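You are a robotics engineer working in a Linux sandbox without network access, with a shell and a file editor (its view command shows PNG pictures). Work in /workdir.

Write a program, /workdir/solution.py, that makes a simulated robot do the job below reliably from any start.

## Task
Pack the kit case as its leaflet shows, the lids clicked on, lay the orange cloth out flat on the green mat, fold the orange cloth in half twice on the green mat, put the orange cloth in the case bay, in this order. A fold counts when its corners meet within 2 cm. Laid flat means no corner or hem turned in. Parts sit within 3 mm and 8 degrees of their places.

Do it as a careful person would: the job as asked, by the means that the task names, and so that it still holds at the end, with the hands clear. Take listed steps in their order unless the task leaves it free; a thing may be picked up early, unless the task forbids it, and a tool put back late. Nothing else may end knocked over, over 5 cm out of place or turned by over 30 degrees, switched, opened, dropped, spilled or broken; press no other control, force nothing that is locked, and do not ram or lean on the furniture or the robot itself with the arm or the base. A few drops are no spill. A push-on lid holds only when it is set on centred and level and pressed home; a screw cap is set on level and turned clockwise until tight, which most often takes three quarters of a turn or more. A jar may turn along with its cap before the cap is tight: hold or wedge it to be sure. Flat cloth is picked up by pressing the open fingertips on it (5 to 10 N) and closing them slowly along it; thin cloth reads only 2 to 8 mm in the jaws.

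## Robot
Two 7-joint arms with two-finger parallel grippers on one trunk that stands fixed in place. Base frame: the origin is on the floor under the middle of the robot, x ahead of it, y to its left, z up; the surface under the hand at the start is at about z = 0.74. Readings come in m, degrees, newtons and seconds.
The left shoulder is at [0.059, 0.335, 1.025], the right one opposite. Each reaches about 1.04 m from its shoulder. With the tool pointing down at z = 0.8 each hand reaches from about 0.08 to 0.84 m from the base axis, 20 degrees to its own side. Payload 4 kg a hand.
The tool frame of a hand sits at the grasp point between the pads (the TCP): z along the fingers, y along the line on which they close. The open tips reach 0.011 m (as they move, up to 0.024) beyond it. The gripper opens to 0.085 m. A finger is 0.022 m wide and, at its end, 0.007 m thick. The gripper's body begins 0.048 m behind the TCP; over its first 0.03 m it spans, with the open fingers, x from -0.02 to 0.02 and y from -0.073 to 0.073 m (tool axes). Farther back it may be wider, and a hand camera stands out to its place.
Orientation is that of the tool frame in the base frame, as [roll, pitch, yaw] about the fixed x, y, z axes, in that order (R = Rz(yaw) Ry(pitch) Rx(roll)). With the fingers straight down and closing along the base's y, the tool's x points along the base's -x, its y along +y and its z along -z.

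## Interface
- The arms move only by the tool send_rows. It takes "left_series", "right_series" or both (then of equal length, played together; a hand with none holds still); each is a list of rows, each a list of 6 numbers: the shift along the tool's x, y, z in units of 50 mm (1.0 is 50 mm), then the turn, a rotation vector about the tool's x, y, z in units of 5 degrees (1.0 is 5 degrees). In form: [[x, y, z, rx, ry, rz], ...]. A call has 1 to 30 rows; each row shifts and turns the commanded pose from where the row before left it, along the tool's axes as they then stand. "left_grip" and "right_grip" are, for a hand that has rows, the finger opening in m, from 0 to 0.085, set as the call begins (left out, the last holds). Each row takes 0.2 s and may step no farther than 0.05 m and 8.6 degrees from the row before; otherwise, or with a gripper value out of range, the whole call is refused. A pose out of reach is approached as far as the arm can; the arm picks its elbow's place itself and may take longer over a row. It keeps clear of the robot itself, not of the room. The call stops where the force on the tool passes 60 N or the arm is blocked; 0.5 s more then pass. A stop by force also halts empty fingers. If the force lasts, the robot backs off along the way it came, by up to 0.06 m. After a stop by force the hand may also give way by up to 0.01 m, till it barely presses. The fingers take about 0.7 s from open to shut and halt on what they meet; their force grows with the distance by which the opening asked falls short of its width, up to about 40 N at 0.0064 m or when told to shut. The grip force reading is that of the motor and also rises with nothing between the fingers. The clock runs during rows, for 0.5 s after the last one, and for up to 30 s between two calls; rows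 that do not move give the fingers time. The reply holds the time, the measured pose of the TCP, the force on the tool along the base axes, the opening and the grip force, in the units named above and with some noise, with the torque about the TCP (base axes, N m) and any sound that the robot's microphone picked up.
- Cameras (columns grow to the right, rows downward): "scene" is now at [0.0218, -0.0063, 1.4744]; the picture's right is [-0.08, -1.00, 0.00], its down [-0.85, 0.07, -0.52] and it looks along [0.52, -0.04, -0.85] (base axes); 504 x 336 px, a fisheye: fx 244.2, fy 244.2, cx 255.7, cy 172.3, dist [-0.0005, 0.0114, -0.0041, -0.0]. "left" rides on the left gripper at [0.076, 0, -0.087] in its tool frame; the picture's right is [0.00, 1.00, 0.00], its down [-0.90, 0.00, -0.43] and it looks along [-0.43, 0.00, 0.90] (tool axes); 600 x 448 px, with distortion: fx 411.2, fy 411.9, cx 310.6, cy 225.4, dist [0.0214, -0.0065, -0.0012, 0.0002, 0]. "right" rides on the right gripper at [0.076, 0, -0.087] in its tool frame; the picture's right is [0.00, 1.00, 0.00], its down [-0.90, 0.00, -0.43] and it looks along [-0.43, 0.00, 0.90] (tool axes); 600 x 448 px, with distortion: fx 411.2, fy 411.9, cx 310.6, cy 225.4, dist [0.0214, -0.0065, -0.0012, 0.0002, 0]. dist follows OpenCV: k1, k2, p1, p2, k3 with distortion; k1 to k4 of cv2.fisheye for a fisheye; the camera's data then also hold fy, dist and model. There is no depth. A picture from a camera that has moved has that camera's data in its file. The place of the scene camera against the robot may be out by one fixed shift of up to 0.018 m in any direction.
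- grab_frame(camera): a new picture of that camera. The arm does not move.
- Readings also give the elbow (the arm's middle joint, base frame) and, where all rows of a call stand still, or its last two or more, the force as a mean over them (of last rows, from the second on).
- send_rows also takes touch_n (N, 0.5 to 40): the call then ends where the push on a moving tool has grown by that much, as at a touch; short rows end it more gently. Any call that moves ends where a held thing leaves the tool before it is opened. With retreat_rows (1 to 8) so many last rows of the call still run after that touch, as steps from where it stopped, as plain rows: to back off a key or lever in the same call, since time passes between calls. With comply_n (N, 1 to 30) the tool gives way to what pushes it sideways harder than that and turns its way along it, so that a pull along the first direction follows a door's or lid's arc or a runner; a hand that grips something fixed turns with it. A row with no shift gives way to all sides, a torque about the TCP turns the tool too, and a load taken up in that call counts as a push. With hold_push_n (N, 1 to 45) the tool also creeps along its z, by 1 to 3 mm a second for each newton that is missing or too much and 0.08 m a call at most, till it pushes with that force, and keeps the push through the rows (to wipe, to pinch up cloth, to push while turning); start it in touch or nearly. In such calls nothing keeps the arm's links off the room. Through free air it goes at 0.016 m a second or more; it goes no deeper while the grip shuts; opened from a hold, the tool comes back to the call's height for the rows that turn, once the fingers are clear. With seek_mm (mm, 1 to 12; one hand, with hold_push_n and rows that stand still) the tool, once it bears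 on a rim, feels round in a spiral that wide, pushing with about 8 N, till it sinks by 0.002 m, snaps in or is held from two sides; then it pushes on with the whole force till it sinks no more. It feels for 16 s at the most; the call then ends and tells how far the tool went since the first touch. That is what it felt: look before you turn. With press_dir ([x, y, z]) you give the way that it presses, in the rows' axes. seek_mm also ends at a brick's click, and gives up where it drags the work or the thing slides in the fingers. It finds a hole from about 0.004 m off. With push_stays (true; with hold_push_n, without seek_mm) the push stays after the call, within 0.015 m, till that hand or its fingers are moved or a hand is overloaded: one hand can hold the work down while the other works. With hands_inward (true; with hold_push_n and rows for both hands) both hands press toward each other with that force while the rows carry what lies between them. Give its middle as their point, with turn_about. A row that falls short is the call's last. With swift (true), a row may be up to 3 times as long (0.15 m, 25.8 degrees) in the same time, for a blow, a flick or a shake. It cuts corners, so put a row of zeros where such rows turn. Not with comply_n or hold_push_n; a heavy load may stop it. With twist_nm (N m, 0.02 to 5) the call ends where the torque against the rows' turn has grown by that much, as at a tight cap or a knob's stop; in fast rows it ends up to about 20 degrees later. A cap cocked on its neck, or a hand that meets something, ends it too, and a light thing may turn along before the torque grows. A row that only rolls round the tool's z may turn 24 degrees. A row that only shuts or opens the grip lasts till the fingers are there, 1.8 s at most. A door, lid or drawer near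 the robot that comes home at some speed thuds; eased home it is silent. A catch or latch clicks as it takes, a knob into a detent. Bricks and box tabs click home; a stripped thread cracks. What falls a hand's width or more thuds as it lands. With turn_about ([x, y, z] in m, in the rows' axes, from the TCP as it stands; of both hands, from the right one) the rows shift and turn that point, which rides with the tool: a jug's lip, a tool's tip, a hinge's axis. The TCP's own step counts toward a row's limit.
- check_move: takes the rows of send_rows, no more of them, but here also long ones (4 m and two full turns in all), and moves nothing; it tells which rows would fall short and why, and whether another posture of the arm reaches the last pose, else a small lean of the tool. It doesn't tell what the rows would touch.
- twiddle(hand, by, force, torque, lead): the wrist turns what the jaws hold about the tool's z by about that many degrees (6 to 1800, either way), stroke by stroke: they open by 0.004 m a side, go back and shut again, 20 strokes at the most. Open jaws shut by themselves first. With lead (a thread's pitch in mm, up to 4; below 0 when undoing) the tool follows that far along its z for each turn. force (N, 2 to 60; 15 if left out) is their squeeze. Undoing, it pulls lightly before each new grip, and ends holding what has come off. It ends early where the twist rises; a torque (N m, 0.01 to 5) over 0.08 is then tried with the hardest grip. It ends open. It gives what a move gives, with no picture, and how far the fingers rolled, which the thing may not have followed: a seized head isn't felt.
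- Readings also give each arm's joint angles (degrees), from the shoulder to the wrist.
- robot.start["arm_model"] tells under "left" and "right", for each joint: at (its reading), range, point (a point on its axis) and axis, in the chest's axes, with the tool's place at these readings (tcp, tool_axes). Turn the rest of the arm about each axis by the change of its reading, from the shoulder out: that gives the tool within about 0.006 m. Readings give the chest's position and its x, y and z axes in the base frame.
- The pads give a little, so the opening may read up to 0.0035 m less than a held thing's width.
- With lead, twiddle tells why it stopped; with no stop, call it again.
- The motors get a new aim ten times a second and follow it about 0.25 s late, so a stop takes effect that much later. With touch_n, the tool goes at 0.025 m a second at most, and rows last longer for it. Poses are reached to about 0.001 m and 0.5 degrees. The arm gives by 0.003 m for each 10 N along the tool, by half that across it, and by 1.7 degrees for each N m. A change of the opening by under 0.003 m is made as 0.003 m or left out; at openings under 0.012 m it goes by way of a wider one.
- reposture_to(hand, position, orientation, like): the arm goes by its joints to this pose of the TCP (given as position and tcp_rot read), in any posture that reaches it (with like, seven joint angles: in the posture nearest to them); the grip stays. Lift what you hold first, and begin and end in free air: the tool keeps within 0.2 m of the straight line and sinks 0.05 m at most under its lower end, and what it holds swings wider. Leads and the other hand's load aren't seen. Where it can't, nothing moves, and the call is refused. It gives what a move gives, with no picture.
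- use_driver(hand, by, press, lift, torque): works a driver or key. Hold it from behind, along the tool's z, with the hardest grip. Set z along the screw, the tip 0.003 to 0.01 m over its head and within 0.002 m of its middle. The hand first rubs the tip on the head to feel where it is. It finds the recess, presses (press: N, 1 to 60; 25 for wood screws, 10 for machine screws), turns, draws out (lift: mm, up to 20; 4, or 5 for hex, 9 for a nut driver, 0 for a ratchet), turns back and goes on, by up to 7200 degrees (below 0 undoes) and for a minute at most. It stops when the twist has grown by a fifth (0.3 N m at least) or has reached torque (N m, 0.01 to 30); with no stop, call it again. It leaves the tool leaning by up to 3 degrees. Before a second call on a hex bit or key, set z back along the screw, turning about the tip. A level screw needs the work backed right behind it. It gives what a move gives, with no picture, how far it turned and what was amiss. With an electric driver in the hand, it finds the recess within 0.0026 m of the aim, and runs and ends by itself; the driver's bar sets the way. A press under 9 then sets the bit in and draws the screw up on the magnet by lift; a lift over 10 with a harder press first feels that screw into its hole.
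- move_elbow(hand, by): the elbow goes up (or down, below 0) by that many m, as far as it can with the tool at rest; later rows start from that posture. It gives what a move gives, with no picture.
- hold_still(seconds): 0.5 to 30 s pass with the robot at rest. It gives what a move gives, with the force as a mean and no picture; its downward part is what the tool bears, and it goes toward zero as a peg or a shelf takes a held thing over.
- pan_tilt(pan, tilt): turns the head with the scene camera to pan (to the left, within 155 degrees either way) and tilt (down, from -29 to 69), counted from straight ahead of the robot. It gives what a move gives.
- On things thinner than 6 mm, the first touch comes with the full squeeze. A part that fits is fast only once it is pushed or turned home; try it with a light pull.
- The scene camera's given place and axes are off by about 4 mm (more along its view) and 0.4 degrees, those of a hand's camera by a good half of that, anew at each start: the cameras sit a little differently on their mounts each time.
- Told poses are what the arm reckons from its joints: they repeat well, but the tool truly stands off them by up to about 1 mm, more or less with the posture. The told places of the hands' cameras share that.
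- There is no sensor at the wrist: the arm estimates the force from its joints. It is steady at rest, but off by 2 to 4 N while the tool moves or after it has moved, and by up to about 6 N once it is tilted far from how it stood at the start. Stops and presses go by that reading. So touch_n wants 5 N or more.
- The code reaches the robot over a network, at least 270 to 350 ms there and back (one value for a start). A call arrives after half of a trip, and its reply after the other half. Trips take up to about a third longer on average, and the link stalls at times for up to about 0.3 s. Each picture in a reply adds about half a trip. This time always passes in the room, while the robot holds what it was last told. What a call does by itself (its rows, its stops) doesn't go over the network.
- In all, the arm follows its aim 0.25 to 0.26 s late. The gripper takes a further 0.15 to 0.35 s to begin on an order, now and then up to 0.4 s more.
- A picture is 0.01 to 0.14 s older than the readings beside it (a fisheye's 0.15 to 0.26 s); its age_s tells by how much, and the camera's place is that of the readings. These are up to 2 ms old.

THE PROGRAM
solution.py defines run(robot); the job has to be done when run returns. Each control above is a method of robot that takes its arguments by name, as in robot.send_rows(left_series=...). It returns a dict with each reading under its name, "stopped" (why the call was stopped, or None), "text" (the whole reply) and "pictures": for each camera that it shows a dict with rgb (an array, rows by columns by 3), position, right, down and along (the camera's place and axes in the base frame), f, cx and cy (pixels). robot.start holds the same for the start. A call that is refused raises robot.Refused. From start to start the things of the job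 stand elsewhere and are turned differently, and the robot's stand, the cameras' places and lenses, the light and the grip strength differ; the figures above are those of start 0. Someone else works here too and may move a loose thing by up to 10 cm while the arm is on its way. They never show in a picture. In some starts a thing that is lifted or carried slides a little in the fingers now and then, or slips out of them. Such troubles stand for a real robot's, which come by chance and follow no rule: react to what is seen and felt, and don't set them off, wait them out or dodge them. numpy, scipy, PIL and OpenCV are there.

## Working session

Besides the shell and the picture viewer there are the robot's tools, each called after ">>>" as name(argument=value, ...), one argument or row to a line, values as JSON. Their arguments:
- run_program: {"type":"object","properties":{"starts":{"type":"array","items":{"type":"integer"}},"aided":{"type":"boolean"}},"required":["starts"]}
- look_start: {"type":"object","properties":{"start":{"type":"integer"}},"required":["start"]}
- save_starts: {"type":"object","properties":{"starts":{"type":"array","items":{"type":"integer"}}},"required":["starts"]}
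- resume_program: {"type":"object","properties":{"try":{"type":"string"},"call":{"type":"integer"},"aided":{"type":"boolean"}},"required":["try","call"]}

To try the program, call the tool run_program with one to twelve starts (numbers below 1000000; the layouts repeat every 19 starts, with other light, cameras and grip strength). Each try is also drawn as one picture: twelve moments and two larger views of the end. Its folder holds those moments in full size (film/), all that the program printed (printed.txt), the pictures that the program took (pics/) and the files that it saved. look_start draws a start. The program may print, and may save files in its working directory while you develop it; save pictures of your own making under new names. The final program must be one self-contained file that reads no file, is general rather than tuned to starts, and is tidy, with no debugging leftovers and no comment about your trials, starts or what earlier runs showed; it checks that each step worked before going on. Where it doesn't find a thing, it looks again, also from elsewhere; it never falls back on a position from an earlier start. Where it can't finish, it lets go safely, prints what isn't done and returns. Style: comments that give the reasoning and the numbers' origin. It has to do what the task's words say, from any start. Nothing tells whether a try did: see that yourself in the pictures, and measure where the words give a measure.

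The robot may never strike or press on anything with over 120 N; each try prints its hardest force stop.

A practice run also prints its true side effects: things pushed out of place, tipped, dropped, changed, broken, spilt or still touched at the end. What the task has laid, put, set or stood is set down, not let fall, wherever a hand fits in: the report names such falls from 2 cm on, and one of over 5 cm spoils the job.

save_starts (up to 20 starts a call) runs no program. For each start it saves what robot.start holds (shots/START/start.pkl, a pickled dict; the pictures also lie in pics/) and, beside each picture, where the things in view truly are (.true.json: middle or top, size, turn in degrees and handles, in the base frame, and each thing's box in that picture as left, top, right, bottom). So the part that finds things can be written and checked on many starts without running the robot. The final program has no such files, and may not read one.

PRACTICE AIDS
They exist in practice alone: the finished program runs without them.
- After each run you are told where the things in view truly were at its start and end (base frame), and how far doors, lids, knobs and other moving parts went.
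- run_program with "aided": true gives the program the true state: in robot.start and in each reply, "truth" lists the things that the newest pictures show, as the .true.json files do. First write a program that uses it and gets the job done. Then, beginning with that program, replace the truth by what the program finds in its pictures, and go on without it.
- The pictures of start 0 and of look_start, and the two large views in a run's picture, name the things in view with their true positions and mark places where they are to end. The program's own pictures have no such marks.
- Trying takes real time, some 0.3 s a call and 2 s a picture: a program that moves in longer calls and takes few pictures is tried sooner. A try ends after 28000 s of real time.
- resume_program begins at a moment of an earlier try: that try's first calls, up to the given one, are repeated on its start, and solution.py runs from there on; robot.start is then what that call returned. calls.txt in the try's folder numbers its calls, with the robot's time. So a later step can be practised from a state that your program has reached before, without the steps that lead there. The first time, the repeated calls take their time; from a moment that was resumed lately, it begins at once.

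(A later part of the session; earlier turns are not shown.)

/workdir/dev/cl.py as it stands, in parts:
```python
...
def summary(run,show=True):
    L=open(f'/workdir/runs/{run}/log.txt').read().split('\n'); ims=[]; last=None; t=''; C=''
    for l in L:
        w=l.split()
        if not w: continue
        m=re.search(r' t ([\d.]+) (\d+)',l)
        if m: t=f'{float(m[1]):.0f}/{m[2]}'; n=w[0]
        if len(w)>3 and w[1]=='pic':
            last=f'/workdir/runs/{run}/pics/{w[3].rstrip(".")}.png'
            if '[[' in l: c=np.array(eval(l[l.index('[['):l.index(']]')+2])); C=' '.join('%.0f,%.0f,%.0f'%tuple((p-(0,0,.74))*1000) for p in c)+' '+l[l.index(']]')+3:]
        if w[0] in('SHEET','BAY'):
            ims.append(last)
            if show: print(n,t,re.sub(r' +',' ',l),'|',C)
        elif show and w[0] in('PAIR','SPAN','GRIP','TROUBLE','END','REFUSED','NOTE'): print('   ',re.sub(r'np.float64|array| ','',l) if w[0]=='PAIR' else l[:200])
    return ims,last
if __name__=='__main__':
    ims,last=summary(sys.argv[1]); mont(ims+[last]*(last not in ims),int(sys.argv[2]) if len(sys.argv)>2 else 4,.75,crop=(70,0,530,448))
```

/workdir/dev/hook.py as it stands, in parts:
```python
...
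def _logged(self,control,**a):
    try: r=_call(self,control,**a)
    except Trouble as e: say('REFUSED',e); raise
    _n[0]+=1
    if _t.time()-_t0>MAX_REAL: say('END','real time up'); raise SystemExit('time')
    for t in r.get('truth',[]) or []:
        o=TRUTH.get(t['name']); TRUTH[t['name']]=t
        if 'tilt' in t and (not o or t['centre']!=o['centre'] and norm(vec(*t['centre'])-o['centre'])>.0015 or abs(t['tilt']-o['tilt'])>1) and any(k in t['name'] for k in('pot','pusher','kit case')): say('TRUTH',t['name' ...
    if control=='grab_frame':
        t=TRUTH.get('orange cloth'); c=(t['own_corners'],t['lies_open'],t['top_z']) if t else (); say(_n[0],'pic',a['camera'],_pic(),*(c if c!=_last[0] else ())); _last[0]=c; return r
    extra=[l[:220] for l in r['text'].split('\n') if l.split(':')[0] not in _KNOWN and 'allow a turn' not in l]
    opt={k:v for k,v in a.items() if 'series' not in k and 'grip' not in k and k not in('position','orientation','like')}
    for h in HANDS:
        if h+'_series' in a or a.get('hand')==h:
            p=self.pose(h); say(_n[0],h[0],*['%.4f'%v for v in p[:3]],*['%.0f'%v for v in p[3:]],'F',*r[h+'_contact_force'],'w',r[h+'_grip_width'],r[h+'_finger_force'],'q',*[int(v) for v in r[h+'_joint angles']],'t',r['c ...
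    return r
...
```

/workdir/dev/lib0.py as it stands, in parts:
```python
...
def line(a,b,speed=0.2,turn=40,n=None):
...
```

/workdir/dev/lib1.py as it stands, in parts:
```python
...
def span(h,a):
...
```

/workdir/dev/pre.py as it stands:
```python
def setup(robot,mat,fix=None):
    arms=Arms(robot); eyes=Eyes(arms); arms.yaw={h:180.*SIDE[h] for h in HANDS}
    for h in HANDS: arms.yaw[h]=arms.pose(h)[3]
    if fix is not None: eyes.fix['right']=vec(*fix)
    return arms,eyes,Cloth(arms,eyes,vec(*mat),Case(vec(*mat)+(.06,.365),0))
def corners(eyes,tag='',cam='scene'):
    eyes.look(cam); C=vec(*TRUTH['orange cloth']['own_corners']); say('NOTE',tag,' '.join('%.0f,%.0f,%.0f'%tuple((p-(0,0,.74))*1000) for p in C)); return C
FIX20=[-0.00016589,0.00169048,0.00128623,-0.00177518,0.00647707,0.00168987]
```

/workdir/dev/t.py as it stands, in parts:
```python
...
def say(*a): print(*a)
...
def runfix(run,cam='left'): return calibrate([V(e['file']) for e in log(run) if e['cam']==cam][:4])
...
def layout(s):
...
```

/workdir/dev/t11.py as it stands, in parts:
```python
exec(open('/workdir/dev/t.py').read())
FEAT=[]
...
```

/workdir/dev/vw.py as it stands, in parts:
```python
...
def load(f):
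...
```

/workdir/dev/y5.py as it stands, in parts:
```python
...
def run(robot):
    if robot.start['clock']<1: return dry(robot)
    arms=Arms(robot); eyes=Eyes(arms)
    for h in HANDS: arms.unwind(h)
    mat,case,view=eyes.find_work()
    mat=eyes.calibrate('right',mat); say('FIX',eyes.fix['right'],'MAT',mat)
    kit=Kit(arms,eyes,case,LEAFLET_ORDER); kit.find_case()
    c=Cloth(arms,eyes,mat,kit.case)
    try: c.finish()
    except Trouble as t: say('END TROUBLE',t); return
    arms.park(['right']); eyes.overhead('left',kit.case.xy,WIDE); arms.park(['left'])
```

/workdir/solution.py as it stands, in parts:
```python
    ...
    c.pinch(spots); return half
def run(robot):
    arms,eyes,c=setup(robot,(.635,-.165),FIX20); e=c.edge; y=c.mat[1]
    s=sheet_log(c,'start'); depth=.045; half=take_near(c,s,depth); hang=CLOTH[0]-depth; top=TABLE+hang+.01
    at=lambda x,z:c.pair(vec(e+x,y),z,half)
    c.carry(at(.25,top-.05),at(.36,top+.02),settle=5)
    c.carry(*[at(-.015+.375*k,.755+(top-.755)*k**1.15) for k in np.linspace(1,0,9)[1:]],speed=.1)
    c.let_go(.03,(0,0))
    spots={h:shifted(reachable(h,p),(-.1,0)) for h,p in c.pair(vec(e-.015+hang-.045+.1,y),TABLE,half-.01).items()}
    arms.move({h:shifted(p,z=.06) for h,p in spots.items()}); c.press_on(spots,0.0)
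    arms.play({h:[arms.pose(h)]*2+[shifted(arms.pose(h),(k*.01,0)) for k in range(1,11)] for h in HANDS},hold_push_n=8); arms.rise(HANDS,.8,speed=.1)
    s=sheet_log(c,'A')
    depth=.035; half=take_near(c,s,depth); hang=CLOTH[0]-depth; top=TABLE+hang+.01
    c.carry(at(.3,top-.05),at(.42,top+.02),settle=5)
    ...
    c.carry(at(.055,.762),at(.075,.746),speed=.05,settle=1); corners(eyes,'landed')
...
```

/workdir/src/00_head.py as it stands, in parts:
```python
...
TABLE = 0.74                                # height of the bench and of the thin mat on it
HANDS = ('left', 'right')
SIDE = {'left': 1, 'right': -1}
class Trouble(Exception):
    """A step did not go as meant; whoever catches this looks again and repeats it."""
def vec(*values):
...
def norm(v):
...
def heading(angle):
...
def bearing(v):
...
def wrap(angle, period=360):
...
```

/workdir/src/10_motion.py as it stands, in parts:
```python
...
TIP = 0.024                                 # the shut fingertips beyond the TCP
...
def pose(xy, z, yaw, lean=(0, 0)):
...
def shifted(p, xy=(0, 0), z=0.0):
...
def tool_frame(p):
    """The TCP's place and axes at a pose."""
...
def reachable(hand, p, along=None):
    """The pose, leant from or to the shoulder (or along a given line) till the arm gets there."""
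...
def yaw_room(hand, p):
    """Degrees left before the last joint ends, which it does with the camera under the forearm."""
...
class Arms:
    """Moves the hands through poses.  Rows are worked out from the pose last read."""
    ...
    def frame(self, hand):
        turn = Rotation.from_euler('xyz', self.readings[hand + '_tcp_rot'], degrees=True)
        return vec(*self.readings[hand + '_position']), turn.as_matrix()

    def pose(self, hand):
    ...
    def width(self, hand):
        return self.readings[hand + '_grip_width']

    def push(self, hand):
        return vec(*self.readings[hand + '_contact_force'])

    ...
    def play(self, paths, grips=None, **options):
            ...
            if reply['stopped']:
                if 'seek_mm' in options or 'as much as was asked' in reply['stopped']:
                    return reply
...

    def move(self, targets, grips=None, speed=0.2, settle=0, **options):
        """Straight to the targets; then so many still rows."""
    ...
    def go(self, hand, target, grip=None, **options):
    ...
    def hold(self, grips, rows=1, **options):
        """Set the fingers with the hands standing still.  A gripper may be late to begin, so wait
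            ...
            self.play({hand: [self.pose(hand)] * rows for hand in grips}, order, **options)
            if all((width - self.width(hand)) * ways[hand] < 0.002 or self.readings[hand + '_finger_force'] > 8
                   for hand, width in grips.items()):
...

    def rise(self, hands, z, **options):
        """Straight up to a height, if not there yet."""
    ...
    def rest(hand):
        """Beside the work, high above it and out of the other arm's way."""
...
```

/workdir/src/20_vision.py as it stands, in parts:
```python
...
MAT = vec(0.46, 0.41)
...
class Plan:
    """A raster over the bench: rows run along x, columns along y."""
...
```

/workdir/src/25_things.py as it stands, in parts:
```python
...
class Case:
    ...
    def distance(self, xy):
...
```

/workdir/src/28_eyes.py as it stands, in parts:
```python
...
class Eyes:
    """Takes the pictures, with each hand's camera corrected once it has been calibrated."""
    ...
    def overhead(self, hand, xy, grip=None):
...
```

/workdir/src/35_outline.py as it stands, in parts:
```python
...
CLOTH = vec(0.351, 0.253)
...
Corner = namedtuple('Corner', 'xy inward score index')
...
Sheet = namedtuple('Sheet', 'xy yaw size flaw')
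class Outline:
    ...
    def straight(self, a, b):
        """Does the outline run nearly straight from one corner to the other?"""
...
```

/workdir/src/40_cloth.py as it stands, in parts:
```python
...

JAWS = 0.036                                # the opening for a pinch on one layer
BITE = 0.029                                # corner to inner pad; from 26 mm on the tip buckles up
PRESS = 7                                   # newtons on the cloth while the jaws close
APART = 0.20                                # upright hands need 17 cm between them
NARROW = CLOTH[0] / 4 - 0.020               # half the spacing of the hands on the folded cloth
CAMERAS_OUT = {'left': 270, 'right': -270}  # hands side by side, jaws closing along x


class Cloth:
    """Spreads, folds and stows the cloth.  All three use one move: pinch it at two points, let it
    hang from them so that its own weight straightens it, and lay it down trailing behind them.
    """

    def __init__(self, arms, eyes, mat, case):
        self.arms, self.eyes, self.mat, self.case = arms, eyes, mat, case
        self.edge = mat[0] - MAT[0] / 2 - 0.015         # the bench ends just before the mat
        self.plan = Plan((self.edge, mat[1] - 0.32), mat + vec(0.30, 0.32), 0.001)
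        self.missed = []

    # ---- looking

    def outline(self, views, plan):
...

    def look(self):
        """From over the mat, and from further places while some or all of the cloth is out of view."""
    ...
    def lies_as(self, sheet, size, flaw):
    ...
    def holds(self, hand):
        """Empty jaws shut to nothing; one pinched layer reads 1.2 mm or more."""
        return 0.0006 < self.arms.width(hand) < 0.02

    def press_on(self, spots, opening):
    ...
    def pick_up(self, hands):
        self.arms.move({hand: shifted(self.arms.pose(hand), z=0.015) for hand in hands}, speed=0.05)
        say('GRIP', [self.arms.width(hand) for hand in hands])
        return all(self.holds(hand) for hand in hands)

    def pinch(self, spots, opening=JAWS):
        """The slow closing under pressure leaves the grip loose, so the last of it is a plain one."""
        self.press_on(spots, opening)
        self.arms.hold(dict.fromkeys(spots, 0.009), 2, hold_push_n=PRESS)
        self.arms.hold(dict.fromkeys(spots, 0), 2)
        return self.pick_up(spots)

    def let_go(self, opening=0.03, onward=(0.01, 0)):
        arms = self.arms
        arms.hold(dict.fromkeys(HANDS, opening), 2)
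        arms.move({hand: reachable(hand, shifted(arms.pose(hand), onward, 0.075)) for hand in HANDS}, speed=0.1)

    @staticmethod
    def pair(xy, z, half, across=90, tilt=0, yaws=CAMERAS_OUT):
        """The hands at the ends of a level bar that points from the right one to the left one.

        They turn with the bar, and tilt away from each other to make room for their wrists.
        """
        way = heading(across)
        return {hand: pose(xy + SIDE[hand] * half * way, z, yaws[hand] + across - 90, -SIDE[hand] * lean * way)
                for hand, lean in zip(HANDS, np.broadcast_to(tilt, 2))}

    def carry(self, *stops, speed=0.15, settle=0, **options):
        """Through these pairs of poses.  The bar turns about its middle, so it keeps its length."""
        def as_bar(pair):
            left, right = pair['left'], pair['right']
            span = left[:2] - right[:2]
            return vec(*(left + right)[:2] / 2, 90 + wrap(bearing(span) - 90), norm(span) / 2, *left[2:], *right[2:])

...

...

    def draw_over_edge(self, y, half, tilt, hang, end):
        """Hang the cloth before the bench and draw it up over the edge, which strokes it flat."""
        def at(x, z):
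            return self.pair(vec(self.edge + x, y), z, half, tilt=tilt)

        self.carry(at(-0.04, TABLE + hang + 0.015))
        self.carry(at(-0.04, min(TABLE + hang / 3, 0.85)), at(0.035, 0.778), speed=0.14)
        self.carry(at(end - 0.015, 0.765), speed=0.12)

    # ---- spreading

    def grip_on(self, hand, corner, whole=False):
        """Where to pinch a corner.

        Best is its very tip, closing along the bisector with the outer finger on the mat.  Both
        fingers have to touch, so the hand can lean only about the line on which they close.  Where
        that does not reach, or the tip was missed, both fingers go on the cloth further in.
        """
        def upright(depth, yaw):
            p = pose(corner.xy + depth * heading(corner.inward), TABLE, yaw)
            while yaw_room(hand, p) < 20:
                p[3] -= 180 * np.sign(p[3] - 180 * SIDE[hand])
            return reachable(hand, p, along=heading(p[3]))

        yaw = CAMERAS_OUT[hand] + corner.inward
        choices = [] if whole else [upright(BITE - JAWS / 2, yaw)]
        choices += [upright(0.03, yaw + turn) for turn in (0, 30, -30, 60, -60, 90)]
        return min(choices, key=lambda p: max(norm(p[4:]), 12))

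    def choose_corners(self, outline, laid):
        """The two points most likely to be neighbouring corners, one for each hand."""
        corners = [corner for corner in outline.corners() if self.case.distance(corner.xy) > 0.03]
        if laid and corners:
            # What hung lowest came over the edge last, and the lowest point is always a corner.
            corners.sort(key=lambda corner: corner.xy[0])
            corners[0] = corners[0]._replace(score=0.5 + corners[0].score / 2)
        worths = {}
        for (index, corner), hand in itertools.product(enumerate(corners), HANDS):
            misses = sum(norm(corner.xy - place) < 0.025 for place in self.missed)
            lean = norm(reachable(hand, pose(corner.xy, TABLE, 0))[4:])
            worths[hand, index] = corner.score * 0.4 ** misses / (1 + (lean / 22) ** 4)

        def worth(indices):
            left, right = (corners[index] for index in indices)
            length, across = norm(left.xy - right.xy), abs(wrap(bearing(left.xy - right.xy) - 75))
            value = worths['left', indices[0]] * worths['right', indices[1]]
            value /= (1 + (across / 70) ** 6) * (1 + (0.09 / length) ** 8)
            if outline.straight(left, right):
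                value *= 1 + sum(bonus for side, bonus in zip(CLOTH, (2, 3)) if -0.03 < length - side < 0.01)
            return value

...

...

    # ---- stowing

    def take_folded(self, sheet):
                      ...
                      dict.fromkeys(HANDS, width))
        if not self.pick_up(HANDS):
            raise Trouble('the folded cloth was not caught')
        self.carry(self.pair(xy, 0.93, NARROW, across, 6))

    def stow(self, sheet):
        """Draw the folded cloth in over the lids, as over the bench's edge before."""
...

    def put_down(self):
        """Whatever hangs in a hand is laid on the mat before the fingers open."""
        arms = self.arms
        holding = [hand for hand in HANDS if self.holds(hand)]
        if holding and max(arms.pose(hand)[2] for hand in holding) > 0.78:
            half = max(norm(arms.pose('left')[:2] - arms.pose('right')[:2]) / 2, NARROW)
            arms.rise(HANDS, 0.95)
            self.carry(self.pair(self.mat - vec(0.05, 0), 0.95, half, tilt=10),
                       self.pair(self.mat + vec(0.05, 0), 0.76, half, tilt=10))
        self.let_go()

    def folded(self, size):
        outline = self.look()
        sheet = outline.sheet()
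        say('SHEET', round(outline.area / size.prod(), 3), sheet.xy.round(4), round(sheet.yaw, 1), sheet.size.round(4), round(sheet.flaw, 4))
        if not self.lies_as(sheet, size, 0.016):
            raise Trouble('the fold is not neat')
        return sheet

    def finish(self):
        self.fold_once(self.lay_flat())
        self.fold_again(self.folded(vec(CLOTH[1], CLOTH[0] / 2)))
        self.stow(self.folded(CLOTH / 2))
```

```bash
cd /workdir; cp -r src src_old_ctx5; python - <<'EOF'
import re
s=open('src/40_cloth.py').read()
a=s.index('JAWS = 0.036'); b=s.index('    # ---- looking')
s=s[:a]+'''JAWS = 0.036                                # the opening for a pinch on one layer
DEEP = 0.038                                # corner to pinch; nearer the tip the crease would stay
PRESS = 7                                   # newtons on the cloth while the jaws close
INSET = CLOTH[1] / 2 - 0.016                # half the spacing of the hands on the flat cloth
NARROW = CLOTH[0] / 4 - 0.020               # and on the folded cloth
CAMERAS_OUT = {'left': 270, 'right': -270}  # hands side by side, jaws closing along x
CAMERAS_AHEAD = {'left': 180, 'right': -180}    # jaws closing along the line between the hands


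class Cloth:
    """Spreads, folds and stows the cloth.  All three use one move: pinch it at two points, let it
    hang from them so that its own weight straightens it, and lay it down trailing behind them.
    """

    def __init__(self, arms, eyes, mat, case):
        self.arms, self.eyes, self.mat, self.case = arms, eyes, mat, case
        self.edge = mat[0] - MAT[0] / 2 - 0.015         # the bench ends just before the mat
        self.plan = Plan((self.edge, mat[1] - 0.32), mat + vec(0.30, 0.32), 0.001)
        self.tried = []

'''+s[b:]

s=s.replace('''        """Empty jaws shut to nothing; one pinched layer reads 1.2 mm or more."""
        return 0.0006 < self.arms.width(hand) < 0.02
''','''        """Empty jaws shut to nothing.  A pinched ridge reads 1.6 mm or more; a mere hem reads
        less, and slips.
        """
        return 0.0014 < self.arms.width(hand) < 0.02
''')
s=s.replace('''        say('GRIP', [self.arms.width(hand) for hand in hands])
        return all(self.holds(hand) for hand in hands)
''','''        say('GRIP', [self.arms.width(hand) for hand in hands])
        self.check_hold(hands)

    def check_hold(self, hands):
        for hand in hands:
            if not self.holds(hand):
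                raise Trouble(f'the {hand} hand does not hold the cloth')
''')
s=s.replace('''        return self.pick_up(spots)

    def let_go(self, opening=0.03, onward=(0.01, 0)):
        arms = self.arms
        arms.hold(dict.fromkeys(HANDS, opening), 2)
        arms.move({hand: reachable(hand, shifted(arms.pose(hand), onward, 0.075)) for hand in HANDS}, speed=0.1)
''','''        self.pick_up(spots)

    def pinch_across(self, xy, half, across, tilt=0, opening=JAWS, yaws=CAMERAS_OUT):
        """Pinch at both ends of a line.  The hands come in wide apart, to pass each other."""
        self.arms.move({hand: reachable(hand, p) for hand, p in
                        self.pair(xy, 0.90, half + 0.035, across, tilt, yaws).items()},
                       dict.fromkeys(HANDS, opening), speed=0.24)
        spots = {hand: reachable(hand, p, along=heading(across))
                 for hand, p in self.pair(xy, TABLE, half, across, tilt, yaws).items()}
        self.arms.move({hand: shifted(p, z=0.06) for hand, p in spots.items()})
        self.pinch(spots, opening)

    def let_go(self, opening=0.03, onward=(0.01, 0), hands=HANDS):
        arms = self.arms
        arms.hold(dict.fromkeys(hands, opening), 2)
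        arms.move({hand: reachable(hand, shifted(arms.pose(hand), onward, 0.075)) for hand in hands}, speed=0.1)
''')
s=s.replace('''    def draw_over_edge(self, y, half, tilt, hang, end):
        """Hang the cloth before the bench and draw it up over the edge, which strokes it flat."""
        def at(x, z):
            return self.pair(vec(self.edge + x, y), z, half, tilt=tilt)

        self.carry(at(-0.04, TABLE + hang + 0.015))
''','''    @staticmethod
    def slope(start, end, top, bottom):
        """Places and heights for laying down what hangs.  The caller makes the way about 7 cm
        longer than the cloth, so that it trails and stays straight.
        """
        return [(end + left * (start - end), bottom + (top - bottom) * left ** 1.15)
                for left in np.linspace(1, 0, 9)]

    def draw_over_edge(self, y, half, hang, end, yaws=CAMERAS_OUT):
        """Hang the cloth before the bench and draw it up over the edge, which strokes it flat."""
        def at(x, z):
            return self.pair(vec(self.edge + x, y), z, half, tilt=10, yaws=yaws)

        self.check_hold(HANDS)
        self.carry(at(-0.04, TABLE + hang + 0.015))
''')
a=s.index('    # ---- spreading'); b=s.index('    # ---- stowing')
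s=s[:a]+'''    # ---- spreading

    def grip_on(self, hand, corner):
        """Closing along the corner's bisector.  Both fingers have to touch, so the hand can lean
        only about the line on which they close; where that does not reach, it turns.
        """
        def upright(yaw):
            p = pose(corner.xy + DEEP * heading(corner.inward), TABLE, 180 * SIDE[hand] + wrap(yaw - 180))
            if yaw_room(hand, p) < 30:
                p[3] -= 180 * np.sign(p[3] - 180 * SIDE[hand])
            return reachable(hand, p, along=heading(p[3]))

        yaw = CAMERAS_OUT[hand] + corner.inward
        return min((upright(yaw + turn) for turn in (0, 30, -30, 60, -60, 90)), key=lambda p: max(norm(p[4:]), 12))

    def take_corner(self, hand, corners, worth):
        corner = max((corner for corner in corners if self.case.distance(corner.xy) > 0.01), key=worth, default=None)
        if corner is None:
            raise Trouble('the cloth shows no corner to take')
        say('CORNER', hand, corner.xy.round(4), round(corner.inward), round(corner.score, 2))
        self.tried.append(corner.xy)
        grip = self.grip_on(hand, corner)
        self.arms.go(hand, reachable(hand, shifted(grip, z=0.09)), JAWS, speed=0.24)
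        self.pinch({hand: grip})

    def take_next(self, hand, holder, worth, least=0, most=1):
        """While one hand keeps its corner the other looks for one at such a distance from it."""
        held = self.arms.pose(holder)[:2]
        for last in (False, False, True):
            view = self.eyes.overhead(hand, vec(self.edge + 0.1, self.mat[1] + 0.05 * SIDE[hand]), JAWS)
            outline = self.outline([view], self.plan)
            say('SEEN', [(c.xy.round(3), round(norm(c.xy - held), 3), round(c.score, 2)) for c in outline.corners()])
            corners = [corner for corner in outline.corners() if least < norm(corner.xy - held) < most]
            try:
                return self.take_corner(hand, corners, lambda corner: worth(corner, norm(corner.xy - held)))
            except Trouble as trouble:
                say('MISS', trouble)
                if last or not corners:
                    raise
                self.let_go(hands=[hand])

    def trail(self, hand):
        """Let the cloth hang from one hand and lay it slantwise over the mat.

        That is done over the bench, where it would stay if it slipped.
        """
        arms, side = self.arms, SIDE[hand]
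        start, end = vec(self.edge + 0.05, self.mat[1] - 0.15 * side), vec(self.edge + 0.35, self.mat[1] + 0.18 * side)
        yaw, top = 180 * side + wrap(bearing(end - start) - 90, 180), TABLE + norm(CLOTH) - DEEP
        here = arms.pose(hand)
        arms.go(hand, reachable(hand, pose((here[:2] + start) / 2, top - 0.1, here[3])), speed=0.15)
        arms.go(hand, reachable(hand, pose(start, top + 0.02, yaw)), speed=0.1, settle=8)
        self.check_hold([hand])
        for xy, z in self.slope(start, end, top, 0.76)[::2]:
            arms.go(hand, reachable(hand, pose(xy, z, yaw)), speed=0.12)

    def stretch_out(self):
        """Pull the cloth taut between the hands and lay it from the edge on.  Gives half its span."""
        arms = self.arms
        middle, hang = vec(self.edge + 0.12, self.mat[1] + 0.01), CLOTH[0] - 0.025

        def aloft(half):
            return self.pair(middle, TABLE + hang + 0.015, half, tilt=10, yaws=CAMERAS_AHEAD)

        def half_span():
            return norm(arms.pose('left')[:2] - arms.pose('right')[:2]) / 2

        self.carry({hand: shifted(arms.pose(hand), z=0.07) for hand in HANDS}, aloft(half_span() - 0.004), settle=1)
        self.check_hold(HANDS)
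        self.carry(aloft(norm(CLOTH) / 2 - DEEP + 0.005), speed=0.015, touch_n=5)
        half = half_span() - 0.001
        say('SPAN', round(2 * half, 3), [arms.width(hand) for hand in HANDS])
        # The wider it is held, the less of it hangs: the long side, down to 21 cm from a diagonal.
        end = 0.03 + np.interp(2 * half, [CLOTH[1] - 0.03, norm(CLOTH) - 2 * DEEP], [hang, 0.21])
        self.draw_over_edge(middle[1], half, hang, end, CAMERAS_AHEAD)
        # Let go under tension, it would jump.
        self.carry(self.pair(vec(self.edge + end, middle[1]), TABLE + 0.008, 0.98 * half, 90, 10, CAMERAS_AHEAD),
                   speed=0.1, settle=1)

    def unfold(self, outline):
        """From a heap to the cloth lying lengthwise, its near end flat.

        Whatever hangs lowest is a true corner.  Held by one corner, that is the opposite one.  Held
        by both, the other two trail as peaks, and their distances tell the short side from the long.
        """
        def promise(corner):
            lean = norm(self.grip_on('right', corner)[4:])
            tries = sum(norm(corner.xy - place) < 0.025 for place in self.tried)
            return corner.score * 0.4 ** tries / (1 + (lean / 22) ** 4)

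        self.take_corner('right', outline.corners(), promise)
        self.trail('right')
        self.tried = []
        self.take_next('left', 'right', lambda corner, distance: distance, least=0.21)
        self.stretch_out()
        self.let_go(hands=['right'])
        short = CLOTH[1] - DEEP
        self.take_next('right', 'left', lambda corner, distance: corner.score - 10 * abs(distance - short),
                       short - 0.045, short + 0.045)
        self.stretch_out()
        self.let_go()
        self.tried = []

    def near_end(self, outline):
        """The middle of the short side that faces the robot and the bearing away from it, if that
        side lies flat: two square corners the right way round at the right distance.
        """
        for left, right in itertools.permutations(outline.corners(), 2):
            yaw = wrap(bearing(left.xy - right.xy) - 90)
            skew = max(abs(wrap(left.inward - yaw + 45)), abs(wrap(right.inward - yaw - 45)))
            if abs(yaw) < 30 and skew < 20 and abs(norm(left.xy - right.xy) - CLOTH[1]) < 0.02 \\
                    and outline.straight(left, right):
                return (left.xy + right.xy) / 2, yaw
        return None

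    def smooth(self, middle, yaw):
        """Lay the cloth once more, from its flat end, so that the other one hangs out.

        What stands beyond the pinches would stay turned in.  So the hands go toward the robot
        and open past the bench's edge, where it drops; then they slide the cloth back on the mat.
        """
        arms, depth, slide = self.arms, 0.045, 0.12
        hang = CLOTH[0] - depth
        self.pinch_across(middle + depth * heading(yaw), INSET, yaw + 90)
        end, top = vec(self.edge - 0.015, self.mat[1]), TABLE + hang + 0.01
        start = end + vec(hang + 0.07, 0)
        self.carry(self.pair(start - vec(0.11, 0), top - 0.05, INSET), self.pair(start, top + 0.02, INSET), settle=5)
        self.check_hold(HANDS)
        self.carry(*(self.pair(xy, z, INSET) for xy, z in self.slope(start, end, top, 0.755)), speed=0.1)
        self.let_go(onward=(0, 0))
        far = self.pair(end + vec(hang - depth + slide, 0), TABLE, INSET - 0.01)
        spots = {hand: shifted(reachable(hand, p), (-slide, 0)) for hand, p in far.items()}
        arms.move({hand: shifted(p, z=0.06) for hand, p in spots.items()})
        self.press_on(spots, 0.0)
        arms.play({hand: [shifted(arms.pose(hand), (x, 0)) for x in (0, *np.linspace(0, slide, 13))]
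                   for hand in HANDS}, hold_push_n=8)
        arms.rise(HANDS, 0.80, speed=0.1)

    # ---- folding

    def fold_once(self, sheet):
        """Lifted by its middle the cloth hangs in two equal halves.  It is laid down crosswise, so
        that the hands can stand side by side for the second fold.
        """
        hang, yaws = CLOTH[0] / 2, {'left': 270, 'right': -90}
        self.pinch_across(sheet.xy, INSET, sheet.yaw + 90, yaws=yaws)
        top, turn = TABLE + hang + 0.01, bearing(self.mat) + 25
        way = heading(turn + 90)
        end = vec(self.edge + 0.18, self.mat[1] + 0.05) + way * hang / 2
        start = end - way * (hang + 0.07)
        self.carry(self.pair(sheet.xy, top + 0.025, INSET, sheet.yaw + 90, 0, yaws),
                   self.pair(start, top + 0.02, INSET, turn, 0, yaws), settle=5)
        self.check_hold(HANDS)
        self.carry(*(self.pair(xy, z, INSET, turn, 0, yaws) for xy, z in self.slope(start, end, top, 0.75)[1:]),
                   speed=0.1)
        self.let_go(0.02, 0.01 * way)

    def fold_again(self, sheet):
        hang, half, tilt = CLOTH[1] / 2, 0.063, (20, 0)
        across = 45 + wrap(sheet.yaw + 45, 180)
        self.pinch_across(sheet.xy + 0.003 * heading(across), half, across, tilt, 0.05)
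        self.carry(self.pair(sheet.xy, TABLE + hang + 0.03, half, across, tilt))
        y = self.mat[1] + 0.06
        self.draw_over_edge(y, half, hang, 0.21)
        self.carry(self.pair(vec(self.edge + 0.21, y), 0.753, half, tilt=10), speed=0.1, settle=1)
        self.let_go(0.02)

'''+s[b:]
s=s.replace('''        if not self.pick_up(HANDS):
            raise Trouble('the folded cloth was not caught')
''','''        self.pick_up(HANDS)
''')
a=s.index('    def put_down(self):')
s=s[:a]+'''    def put_down(self):
        """Whatever hangs in a hand is laid on the mat before the fingers open."""
        arms = self.arms
        holding = [hand for hand in HANDS if 0.0005 < arms.width(hand) < 0.015]
        if holding and max(arms.pose(hand)[2] for hand in holding) > 0.785:
            half = max(norm(arms.pose('left')[:2] - arms.pose('right')[:2]) / 2, NARROW)
            yaws = {hand: arms.pose(hand)[3] for hand in HANDS}
            arms.rise(HANDS, 1.0)
            self.carry(self.pair(self.mat - vec(0.08, 0), 1.0, half, 90, 10, yaws),
                       self.pair(self.mat + vec(0.08, 0), 0.76, half, 90, 10, yaws))
        self.let_go()

    def finish(self):
        """Look, and do the step that comes after what is seen; a failed one is thereby repeated."""
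        folds = smoothings = 0
        for _ in range(20):
            outline = self.look()
            sheet, near_end = outline.sheet(), self.near_end(outline)
            say('SHEET', round(outline.area / CLOTH.prod(), 3), sheet.xy.round(4), round(sheet.yaw, 1), sheet.size.round(4), round(sheet.flaw, 4), near_end is not None)
            try:
                if folds == 2 and self.lies_as(sheet, CLOTH / 2, 0.016):
                    return self.stow(sheet)
                if folds and self.lies_as(sheet, vec(CLOTH[1], CLOTH[0] / 2), 0.016):
                    self.fold_again(sheet)
                    folds = 2
                elif self.lies_as(sheet, CLOTH, 0.008) and abs(sheet.yaw) < 30:
                    self.fold_once(sheet)
                    folds, smoothings = 1, 0
                elif near_end and smoothings < 2:
                    folds, smoothings = 0, smoothings + 1
                    self.smooth(*near_end)
                else:
                    if folds: raise SystemExit('fold not neat')
                    folds = smoothings = 0
                    self.unfold(outline)
            except Trouble as trouble:
                say('TROUBLE', trouble)
                self.put_down()
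        raise Trouble('the cloth does not come right')


'''
open('src/40_cloth.py','w').write(s)
EOF
cat > dev/mock.py <<'EOF'
exec(open('/workdir/dev/t.py').read())
class Mock:
    class Refused(Exception): pass
    def __init__(s,verbose=False):
        s.F={h:tool_frame(Arms.rest(h)) for h in HANDS}; s.w={h:.085 for h in HANDS}; s.t=0; s.n=0; s.start=s.read(); s.verbose=verbose; s.paths=[]; s.span=.35
    def read(s,stopped=None):
        r={'stopped':stopped,'text':'','clock':s.t}
        for h in HANDS:
            r[h+'_position']=s.F[h][0]; r[h+'_tcp_rot']=Rotation.from_matrix(s.F[h][1]).as_euler('xyz',degrees=True); r[h+'_grip_width']=max(s.w[h],.0019); r[h+'_contact_force']=[0,0,0]; r[h+'_finger_force']=0
        return r
    def send_rows(s,**a):
        s.n+=1; stopped=None; N=max(len(a.get(h+'_series',[])) for h in HANDS); assert 1<=N<=30
        for h in HANDS:
            if h+'_grip' in a: s.w[h]=a[h+'_grip']; assert h+'_series' in a
        for k in range(N):
            for h in HANDS:
                if h+'_series' not in a: continue
                r=np.array(a[h+'_series'][k]); assert norm(r[:3])<=1 and norm(r[3:])*5<=8.6,(h,r)
                p,R=s.F[h]; s.F[h]=(p+R@r[:3]*.05,R@Rotation.from_rotvec(r[3:]*5,degrees=True).as_matrix())
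                if 'touch_n' in a and (s.F[h][0]+TIP*s.F[h][1][:,2])[2]<.7415: stopped='as much as was asked'
            if 'touch_n' in a and len([h for h in HANDS if h+'_series' in a])==2 and norm(s.F['left'][0]-s.F['right'][0])>s.span: stopped='as much as was asked'; s.span=.2
            s.t+=.2; s.paths.append(dict(s.F))
            if stopped: break
        s.t+=.85
        return s.read(stopped)
def fake(mat,verbose=True):
    m=Mock(); arms=Arms(m); arms.yaw={h:180.*SIDE[h] for h in HANDS}; eyes=Eyes(arms); eyes.look=lambda c:None
    play=arms.play
    def p(paths,*a,**k):
        r=play(paths,*a,**k)
        if verbose and len(next(iter(paths.values())))>2: print(m.n,round(m.t),len(next(iter(paths.values()))),*[h[0]+' %.3f %.3f %.3f %.0f %.0f %.0f'%tuple(arms.pose(h))+' r%.0f'%yaw_room(h,arms.pose(h)) for h in paths],k or '')
        return r
    arms.play=p
    return m,Cloth(arms,eyes,vec(*mat),Case(vec(*mat)+(.06,.365),0))
if __name__=='__main__':
    mat=vec(*eval(sys.argv[1])); m,c=fake(mat); e=c.edge
    seq=[[Corner(mat+(.1,-.06),110,.9,0)],[Corner(vec(e+.085,mat[1]+.11),-48,.9,0)],[Corner(vec(e+.06,mat[1]+.07),-5,.9,0)]]
    class O:
        def __init__(s): s.c=seq.pop(0)
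        def corners(s): return s.c
    c.outline=lambda *a:O()
    c.unfold(O()); print('smooth'); c.smooth(vec(e+.04,mat[1]),2.)
    if len(sys.argv)>2:
        S=Sheet(vec(c.edge+.215,mat[1]+.01),1.,CLOTH,0); print('f1'); c.fold_once(S)
        print('f2'); c.fold_again(Sheet(vec(c.edge+.18,mat[1]+.05),bearing(mat)+25,vec(.253,.1755),0)); print('stow'); c.stow(Sheet(vec(c.edge+.15,mat[1]+.06),-89,CLOTH/2,0)); c.put_down()
EOF
python dev/mock.py .685,-.115
```

```text
CORNER right [ 0.785 -0.175] 110 0.9
1 3 11 r 0.772 -0.139 0.830 -160 6 2 r165 
2 5 4 r 0.772 -0.139 0.758 -160 4 2 r165 
3 6 6 r 0.772 -0.139 0.739 -160 4 2 r165 {'touch_n': 5}
GRIP [0.0019]
7 13 11 r 0.631 -0.052 1.035 -160 2 1 r164 
8 18 19 r 0.490 0.035 1.155 -138 3 3 r168 
10 21 7 r 0.565 -0.047 1.029 -138 -0 -0 r157 
11 23 7 r 0.640 -0.130 0.929 -138 -0 -0 r147 
12 26 7 r 0.715 -0.212 0.836 -138 -0 -0 r138 
13 28 6 r 0.790 -0.295 0.760 -138 3 0 r131 
14 31 14 l 0.518 -0.065 1.060 180 25 -0 r129 
SEEN [(array([ 0.525, -0.005]), np.float64(0.393), 0.9)]
CORNER left [ 0.525 -0.005] -48 0.9
15 34 9 l 0.550 -0.033 0.830 222 0 0 r91 
16 36 4 l 0.550 -0.033 0.758 222 0 0 r91 
17 37 6 l 0.550 -0.033 0.739 222 0 0 r91 {'touch_n': 5}
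GRIP [0.0019]
21 45 16 l 0.560 0.068 1.081 180 -0 -10 r142 r 0.560 -0.278 1.081 -180 -0 10 r164 
22 46 4 l 0.560 0.071 1.081 180 -0 -10 r142 r 0.560 -0.281 1.081 -180 -0 10 r164 {'touch_n': 5}
SPAN 0.35 [0.0019, 0.0019]
23 48 6 l 0.400 0.070 1.081 180 -0 -10 r132 r 0.400 -0.280 1.081 -180 -0 10 r161 
24 52 13 l 0.475 0.070 0.778 180 -0 -10 r137 r 0.475 -0.280 0.778 -180 -0 10 r162 
25 54 9 l 0.671 0.070 0.765 180 -0 -10 r147 r 0.671 -0.280 0.765 -180 -0 10 r165 
26 56 3 l 0.686 0.066 0.748 180 0 -10 r147 r 0.686 -0.276 0.748 -180 -0 10 r165 
28 59 4 r 0.696 -0.276 0.823 -180 -0 10 r165 
30 63 9 r 0.518 -0.165 1.060 -180 25 0 r150 
SEEN [(array([ 0.5  , -0.045]), np.float64(0.217), 0.9)]
CORNER right [ 0.5   -0.045] -5 0.9
31 67 16 r 0.538 -0.048 0.830 -275 0 0 r44 
32 68 3 r 0.538 -0.048 0.758 -275 0 0 r44 
33 70 6 r 0.538 -0.048 0.739 -275 0 0 r44 {'touch_n': 5}
GRIP [0.0019]
37 78 18 l 0.560 -0.015 1.081 180 0 -10 r135 r 0.560 -0.195 1.081 -180 -0 10 r154 
38 79 32 l 0.560 -0.007 1.081 180 0 -10 r136 r 0.560 -0.203 1.081 -180 -0 10 r155 {'touch_n': 5}
SPAN 0.195 [0.0019, 0.0019]
39 81 6 l 0.400 -0.008 1.081 180 0 -10 r125 r 0.400 -0.202 1.081 -180 -0 10 r149 
40 85 13 l 0.475 -0.008 0.778 180 0 -10 r131 r 0.475 -0.202 0.778 -180 -0 10 r152 
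41 88 13 l 0.781 -0.008 0.765 180 10 -15 r145 r 0.781 -0.202 0.765 -180 2 10 r160 
42 90 3 l 0.796 -0.009 0.748 180 13 -16 r145 r 0.796 -0.201 0.748 -180 5 11 r160 
44 93 4 l 0.806 -0.009 0.823 180 15 -17 r145 r 0.806 -0.201 0.823 -180 8 12 r160 
smooth
45 96 15 l 0.520 0.032 0.900 272 -0 -0 r45 r 0.530 -0.259 0.900 -268 -0 -0 r73 
46 98 3 l 0.521 -0.003 0.800 272 -0 -0 r42 r 0.529 -0.224 0.800 -268 0 -0 r69 
48 101 6 l 0.521 -0.003 0.739 272 -0 -0 r42 {'touch_n': 5}
49 102 6 r 0.529 -0.224 0.739 -268 -0 -0 r69 {'touch_n': 5}
GRIP [0.0019, 0.0019]
54 112 21 l 0.801 -0.005 1.076 270 30 -14 r55 r 0.801 -0.226 1.076 -270 23 3 r72 
56 120 31 l 0.425 -0.004 0.755 270 -0 -0 r37 r 0.425 -0.226 0.755 -270 -0 -0 r63 
58 123 4 l 0.425 -0.004 0.830 270 -0 -0 r37 r 0.425 -0.226 0.830 -270 -0 -0 r63 
59 125 7 l 0.686 -0.015 0.800 270 18 -8 r51 r 0.686 -0.215 0.800 -270 7 1 r69 
61 128 6 l 0.686 -0.015 0.739 270 18 -8 r51 {'touch_n': 5}
62 130 6 r 0.686 -0.216 0.739 -270 7 1 r69 {'touch_n': 5}
63 133 14 l 0.806 -0.015 0.739 270 18 -8 r55 r 0.806 -0.216 0.739 -270 7 1 r71 {'hold_push_n': 8}
64 135 4 l 0.806 -0.015 0.800 270 19 -9 r55 r 0.806 -0.216 0.800 -270 8 1 r71 
```

```bash
cd /workdir; cat > dev/mk.py <<'EOF'
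# dev/mk.py RUN ['body'] : solution.py that goes on with the cloth from a moment of RUN
exec(open('/workdir/dev/t.py').read())
run_=sys.argv[1]; body=sys.argv[2] if len(sys.argv)>2 else 'c.finish()'
body=open(body).read().replace('\n','\n    ') if body.endswith('.py') else body
cache='/workdir/dev/fixes.json'; F=json.load(open(cache)) if os.path.exists(cache) else {}
st=run_.split('start')[1]
if st not in F: F[st]={h:runfix(run_,h).tolist() for h in HANDS}; json.dump(F,open(cache,'w'))
case=layout(int(st))['kit case'][:2]; mat=case-(.06,.365)
src=''.join(open(f).read() for f in sorted(glob.glob('/workdir/src/[0-8]*.py')))+open('/workdir/dev/hook.py').read()+open('/workdir/dev/pre.py').read()
src+=f'''
def run(robot):
    arms,eyes,c=setup(robot,{mat.round(4).tolist()})
    for h,f in {F[st]}.items(): eyes.fix[h]=vec(*f)
    {body}
'''
open('/workdir/solution.py','w').write(src); print(mat)
EOF
python dev/mk.py 033_start44; python -m py_compile solution.py
```

```text
[ 0.535 -0.265]
```

>>> resume_program(
  try="033_start44",
  call=155,
  aided=true,
)

```text
start 44: the program crashed; ended at 728 s after 172 calls; force stops 0; side effects: hk cloth is still touched; picture: runs/036_start44/film.png
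truly, at the start (base frame, m): red parts pot middle [0.398, 0.006, 0.761], turned -145.0 degrees; yellow parts pot middle [0.391, 0.237, 0.761], turned 176.0 degrees; blue parts pot middle [0.344, 0.091, 0.761], turned 164.0 degrees; dark pusher middle [0.392, 0.162, 0.768], turned -1.0 degrees; red pot lid middle [0.389, -0.186, 0.748], turned -10.0 degrees; yellow pot lid middle [0.321, 0.017, 0.748], turned 40.0 degrees; blue pot lid middle [0.491, -0.167, 0.748], turned -27.0 degrees; orange cloth middle [0.637, -0.227, 0.763], its own corners [[0.562, -0.205, 0.741], [0.634, -0.327, 0.742], [0.649, -0.297, 0.746], [0.637, -0.131, 0.741]], 23% lying open; green mat top [0.535, -0.265, 0.74], turned -90.0 degrees; case bay top [0.621, 0.1, 0.746], turned -90.0 degrees; kit case middle [0.595, 0.1, 0.755], turned -90.0 degrees; clear case lid middle [0.65, -0.622, 0.751], turned -90.0 degrees; black lock pack middle [0.495, 0.37, 0.748], turned -86.0 degrees; short divider middle [0.767, -0.622, 0.757], turned -90.0 degrees; red lock pack middle [0.605, 0.37, 0.748], turned -93.0 degrees
truly, at the end (base frame, m): red parts pot middle [0.508, 0.184, 0.767], turned 174.0 degrees; yellow parts pot middle [0.507, 0.124, 0.767], turned 177.0 degrees; blue parts pot middle [0.507, 0.064, 0.767], turned 163.0 degrees; dark pusher middle [0.507, 0.008, 0.774], turned 0.0 degrees; red pot lid middle [0.508, 0.184, 0.79], turned -10.0 degrees; yellow pot lid middle [0.507, 0.124, 0.79], turned 39.0 degrees; blue pot lid middle [0.507, 0.064, 0.79], turned -27.0 degrees; orange cloth middle [0.543, -0.233, 0.746], its own corners [[0.377, -0.312, 0.745], [0.585, -0.432, 0.743], [0.495, -0.161, 0.741], [0.531, -0.099, 0.748]], 63% lying open; green mat top [0.535, -0.265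, 0.74], turned -90.0 degrees; case bay top [0.622, 0.1, 0.746], turned -90.0 degrees; kit case middle [0.596, 0.1, 0.755], turned -90.0 degrees; kit leaflet middle [0.91, 0.029, 0.873], turned -100.0 degrees
truly, parts that move: brown mailer right front ear turns from 90 (shut) to 0 (open) degrees: -0 at the start, -0 to -0 on the way, -0 at the end; brown mailer right inner wall turns from 90 (shut) to 0 (open) degrees: 0 at the start, 0 to 0 on the way, 0 at the end; brown mailer right wall top turns from 90 (shut) to 0 (open) degrees: 0 at the start, 0 to 0 on the way, 0 at the end; brown mailer right outer wall turns from 90 (shut) to 0 (open) degrees: -0 at the start, -0 to -0 on the way, -0 at the end
too many troubles
```

```bash
cd /workdir; sed -i "s/elif show and w\[0\] in('PAIR','SPAN'/elif show and w[0] in('CORNER','SEEN','MISS','SPAN'/; s/if w\[0\] in('SHEET','BAY'):/if w[0] in('SHEET','BAY','SEEN'):/; s/print(n,t,re.sub(r' +',' ',l),'|',C)/print(n,t,re.sub(r' +',' ',re.sub(r'np.float64|array|[()]','',l))[:150 if w[0]!='SEEN' else 4],'|',C)/" dev/cl.py; python dev/cl.py 036_start44 5 | cut -c1-220
```

```text
1 320/314 SHEET 0.224 [ 0.6324 -0.2322] 45.3 [0.1477 0.1309] 0.0381 False | 562,-205,1 634,-327,2 649,-297,6 637,-131,1 0.23 0.816
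    CORNER right [ 0.6353 -0.3264] 114 0.88
    GRIP [0.0024]
16 359/423 SEEN | 585,-446,1 669,-454,1 480,-204,43 388,-190,2 0.59 0.783
    CORNER left [ 0.3873 -0.1935] -41 0.93
    GRIP [0.0019]
    SPAN 0.364 [0.0019, 0.0024]
33 397/536 SEEN | 348,-337,1 575,-435,1 397,-162,1 531,-76,1 0.56 0.762
    MISS the cloth shows no corner to take
    TROUBLE the cloth shows no corner to take
37 405/557 SHEET 0.57 [ 0.4795 -0.2488] 88.9 [0.3584 0.1509] 0.0776 False | 348,-337,1 575,-435,1 397,-162,1 528,-69,1 0.57 0.762
    CORNER right [ 0.3503 -0.3376] 13 0.99
    GRIP [0.0]
    TROUBLE the right hand does not hold the cloth
47 431/608 SHEET 0.583 [ 0.4777 -0.2506] 89.4 [0.3575 0.153 ] 0.0771 False | 347,-338,1 570,-436,1 397,-162,1 525,-68,1 0.57 0.764
    CORNER right [ 0.3987 -0.1616] -19 0.93
    TROUBLE stopped in row 2 (right hand): the held thing left the tool; the commanded pose is now the measured one
57 452/645 SHEET 0.582 [ 0.4741 -0.2447] 89.7 [0.3551 0.1525] 0.0756 False | 344,-337,1 572,-429,1 397,-161,1 518,-65,1 0.58 0.763
    CORNER right [ 0.5731 -0.4293] 140 0.8
    GRIP [0.0024]
72 488/752 SEEN | 442,-462,1 648,-453,2 453,-246,1 511,-168,6 0.59 0.778
    CORNER left [ 0.5313 -0.128 ] -84 0.46
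    GRIP [0.0024]
    SPAN 0.32 [0.0024, 0.0024]
89 529/901 SEEN | 376,-337,3 586,-442,3 494,-173,1 531,-104,3 0.67 0.765
    MISS the cloth shows no corner to take
    TROUBLE the cloth shows no corner to take
93 537/915 SHEET 0.691 [ 0.5454 -0.2463] 65.9 [0.3182 0.2202] 0.0989 False | 376,-337,3 586,-442,3 494,-173,1 537,-97,8 0.67 0.765
    CORNER right [ 0.377  -0.3369] 16 0.95
    GRIP [0.0]
    TROUBLE the right hand does not hold the cloth
103 563/976 SHEET 0.716 [ 0.5407 -0.2488] 64.9 [0.3211 0.2271] 0.1016 False | 375,-338,2 583,-445,3 493,-173,1 536,-96,8 0.7 0.765
    CORNER right [ 0.5855 -0.4472] 110 0.88
    GRIP [0.0024]
118 603/1075 SEEN | 451,-392,3 649,-455,5 468,-242,1 484,-173,7 0.62 0.78
    CORNER left [ 0.5025 -0.132 ] -79 0.45
    GRIP [0.0019]
    SPAN 0.322 [0.0019, 0.0024]
135 640/1200 SEEN | 373,-327,2 595,-430,3 425,-191,1 533,-100,11 0.57 0.767
    MISS the cloth shows no corner to take
    TROUBLE the cloth shows no corner to take
139 648/1218 SHEET 0.601 [ 0.5329 -0.2495] 63.6 [0.2956 0.2144] 0.1157 False | 373,-327,2 595,-430,3 425,-192,1 540,-89,10 0.59 0.762
    CORNER right [ 0.5974 -0.431 ] 118 0.91
    GRIP [0.0024]
154 689/1339 SEEN | 432,-454,4 649,-455,5 484,-275,1 486,-181,10 0.62 0.781
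    CORNER left [ 0.5007 -0.1456] -86 0.49
    GRIP [0.0019]
    SPAN 0.322 [0.0019, 0.0024]
171 727/1472 SEEN | 377,-312,5 585,-432,3 495,-161,1 531,-98,8 0.63 0.766
    MISS the cloth shows no corner to take
    TROUBLE the cloth shows no corner to take
```

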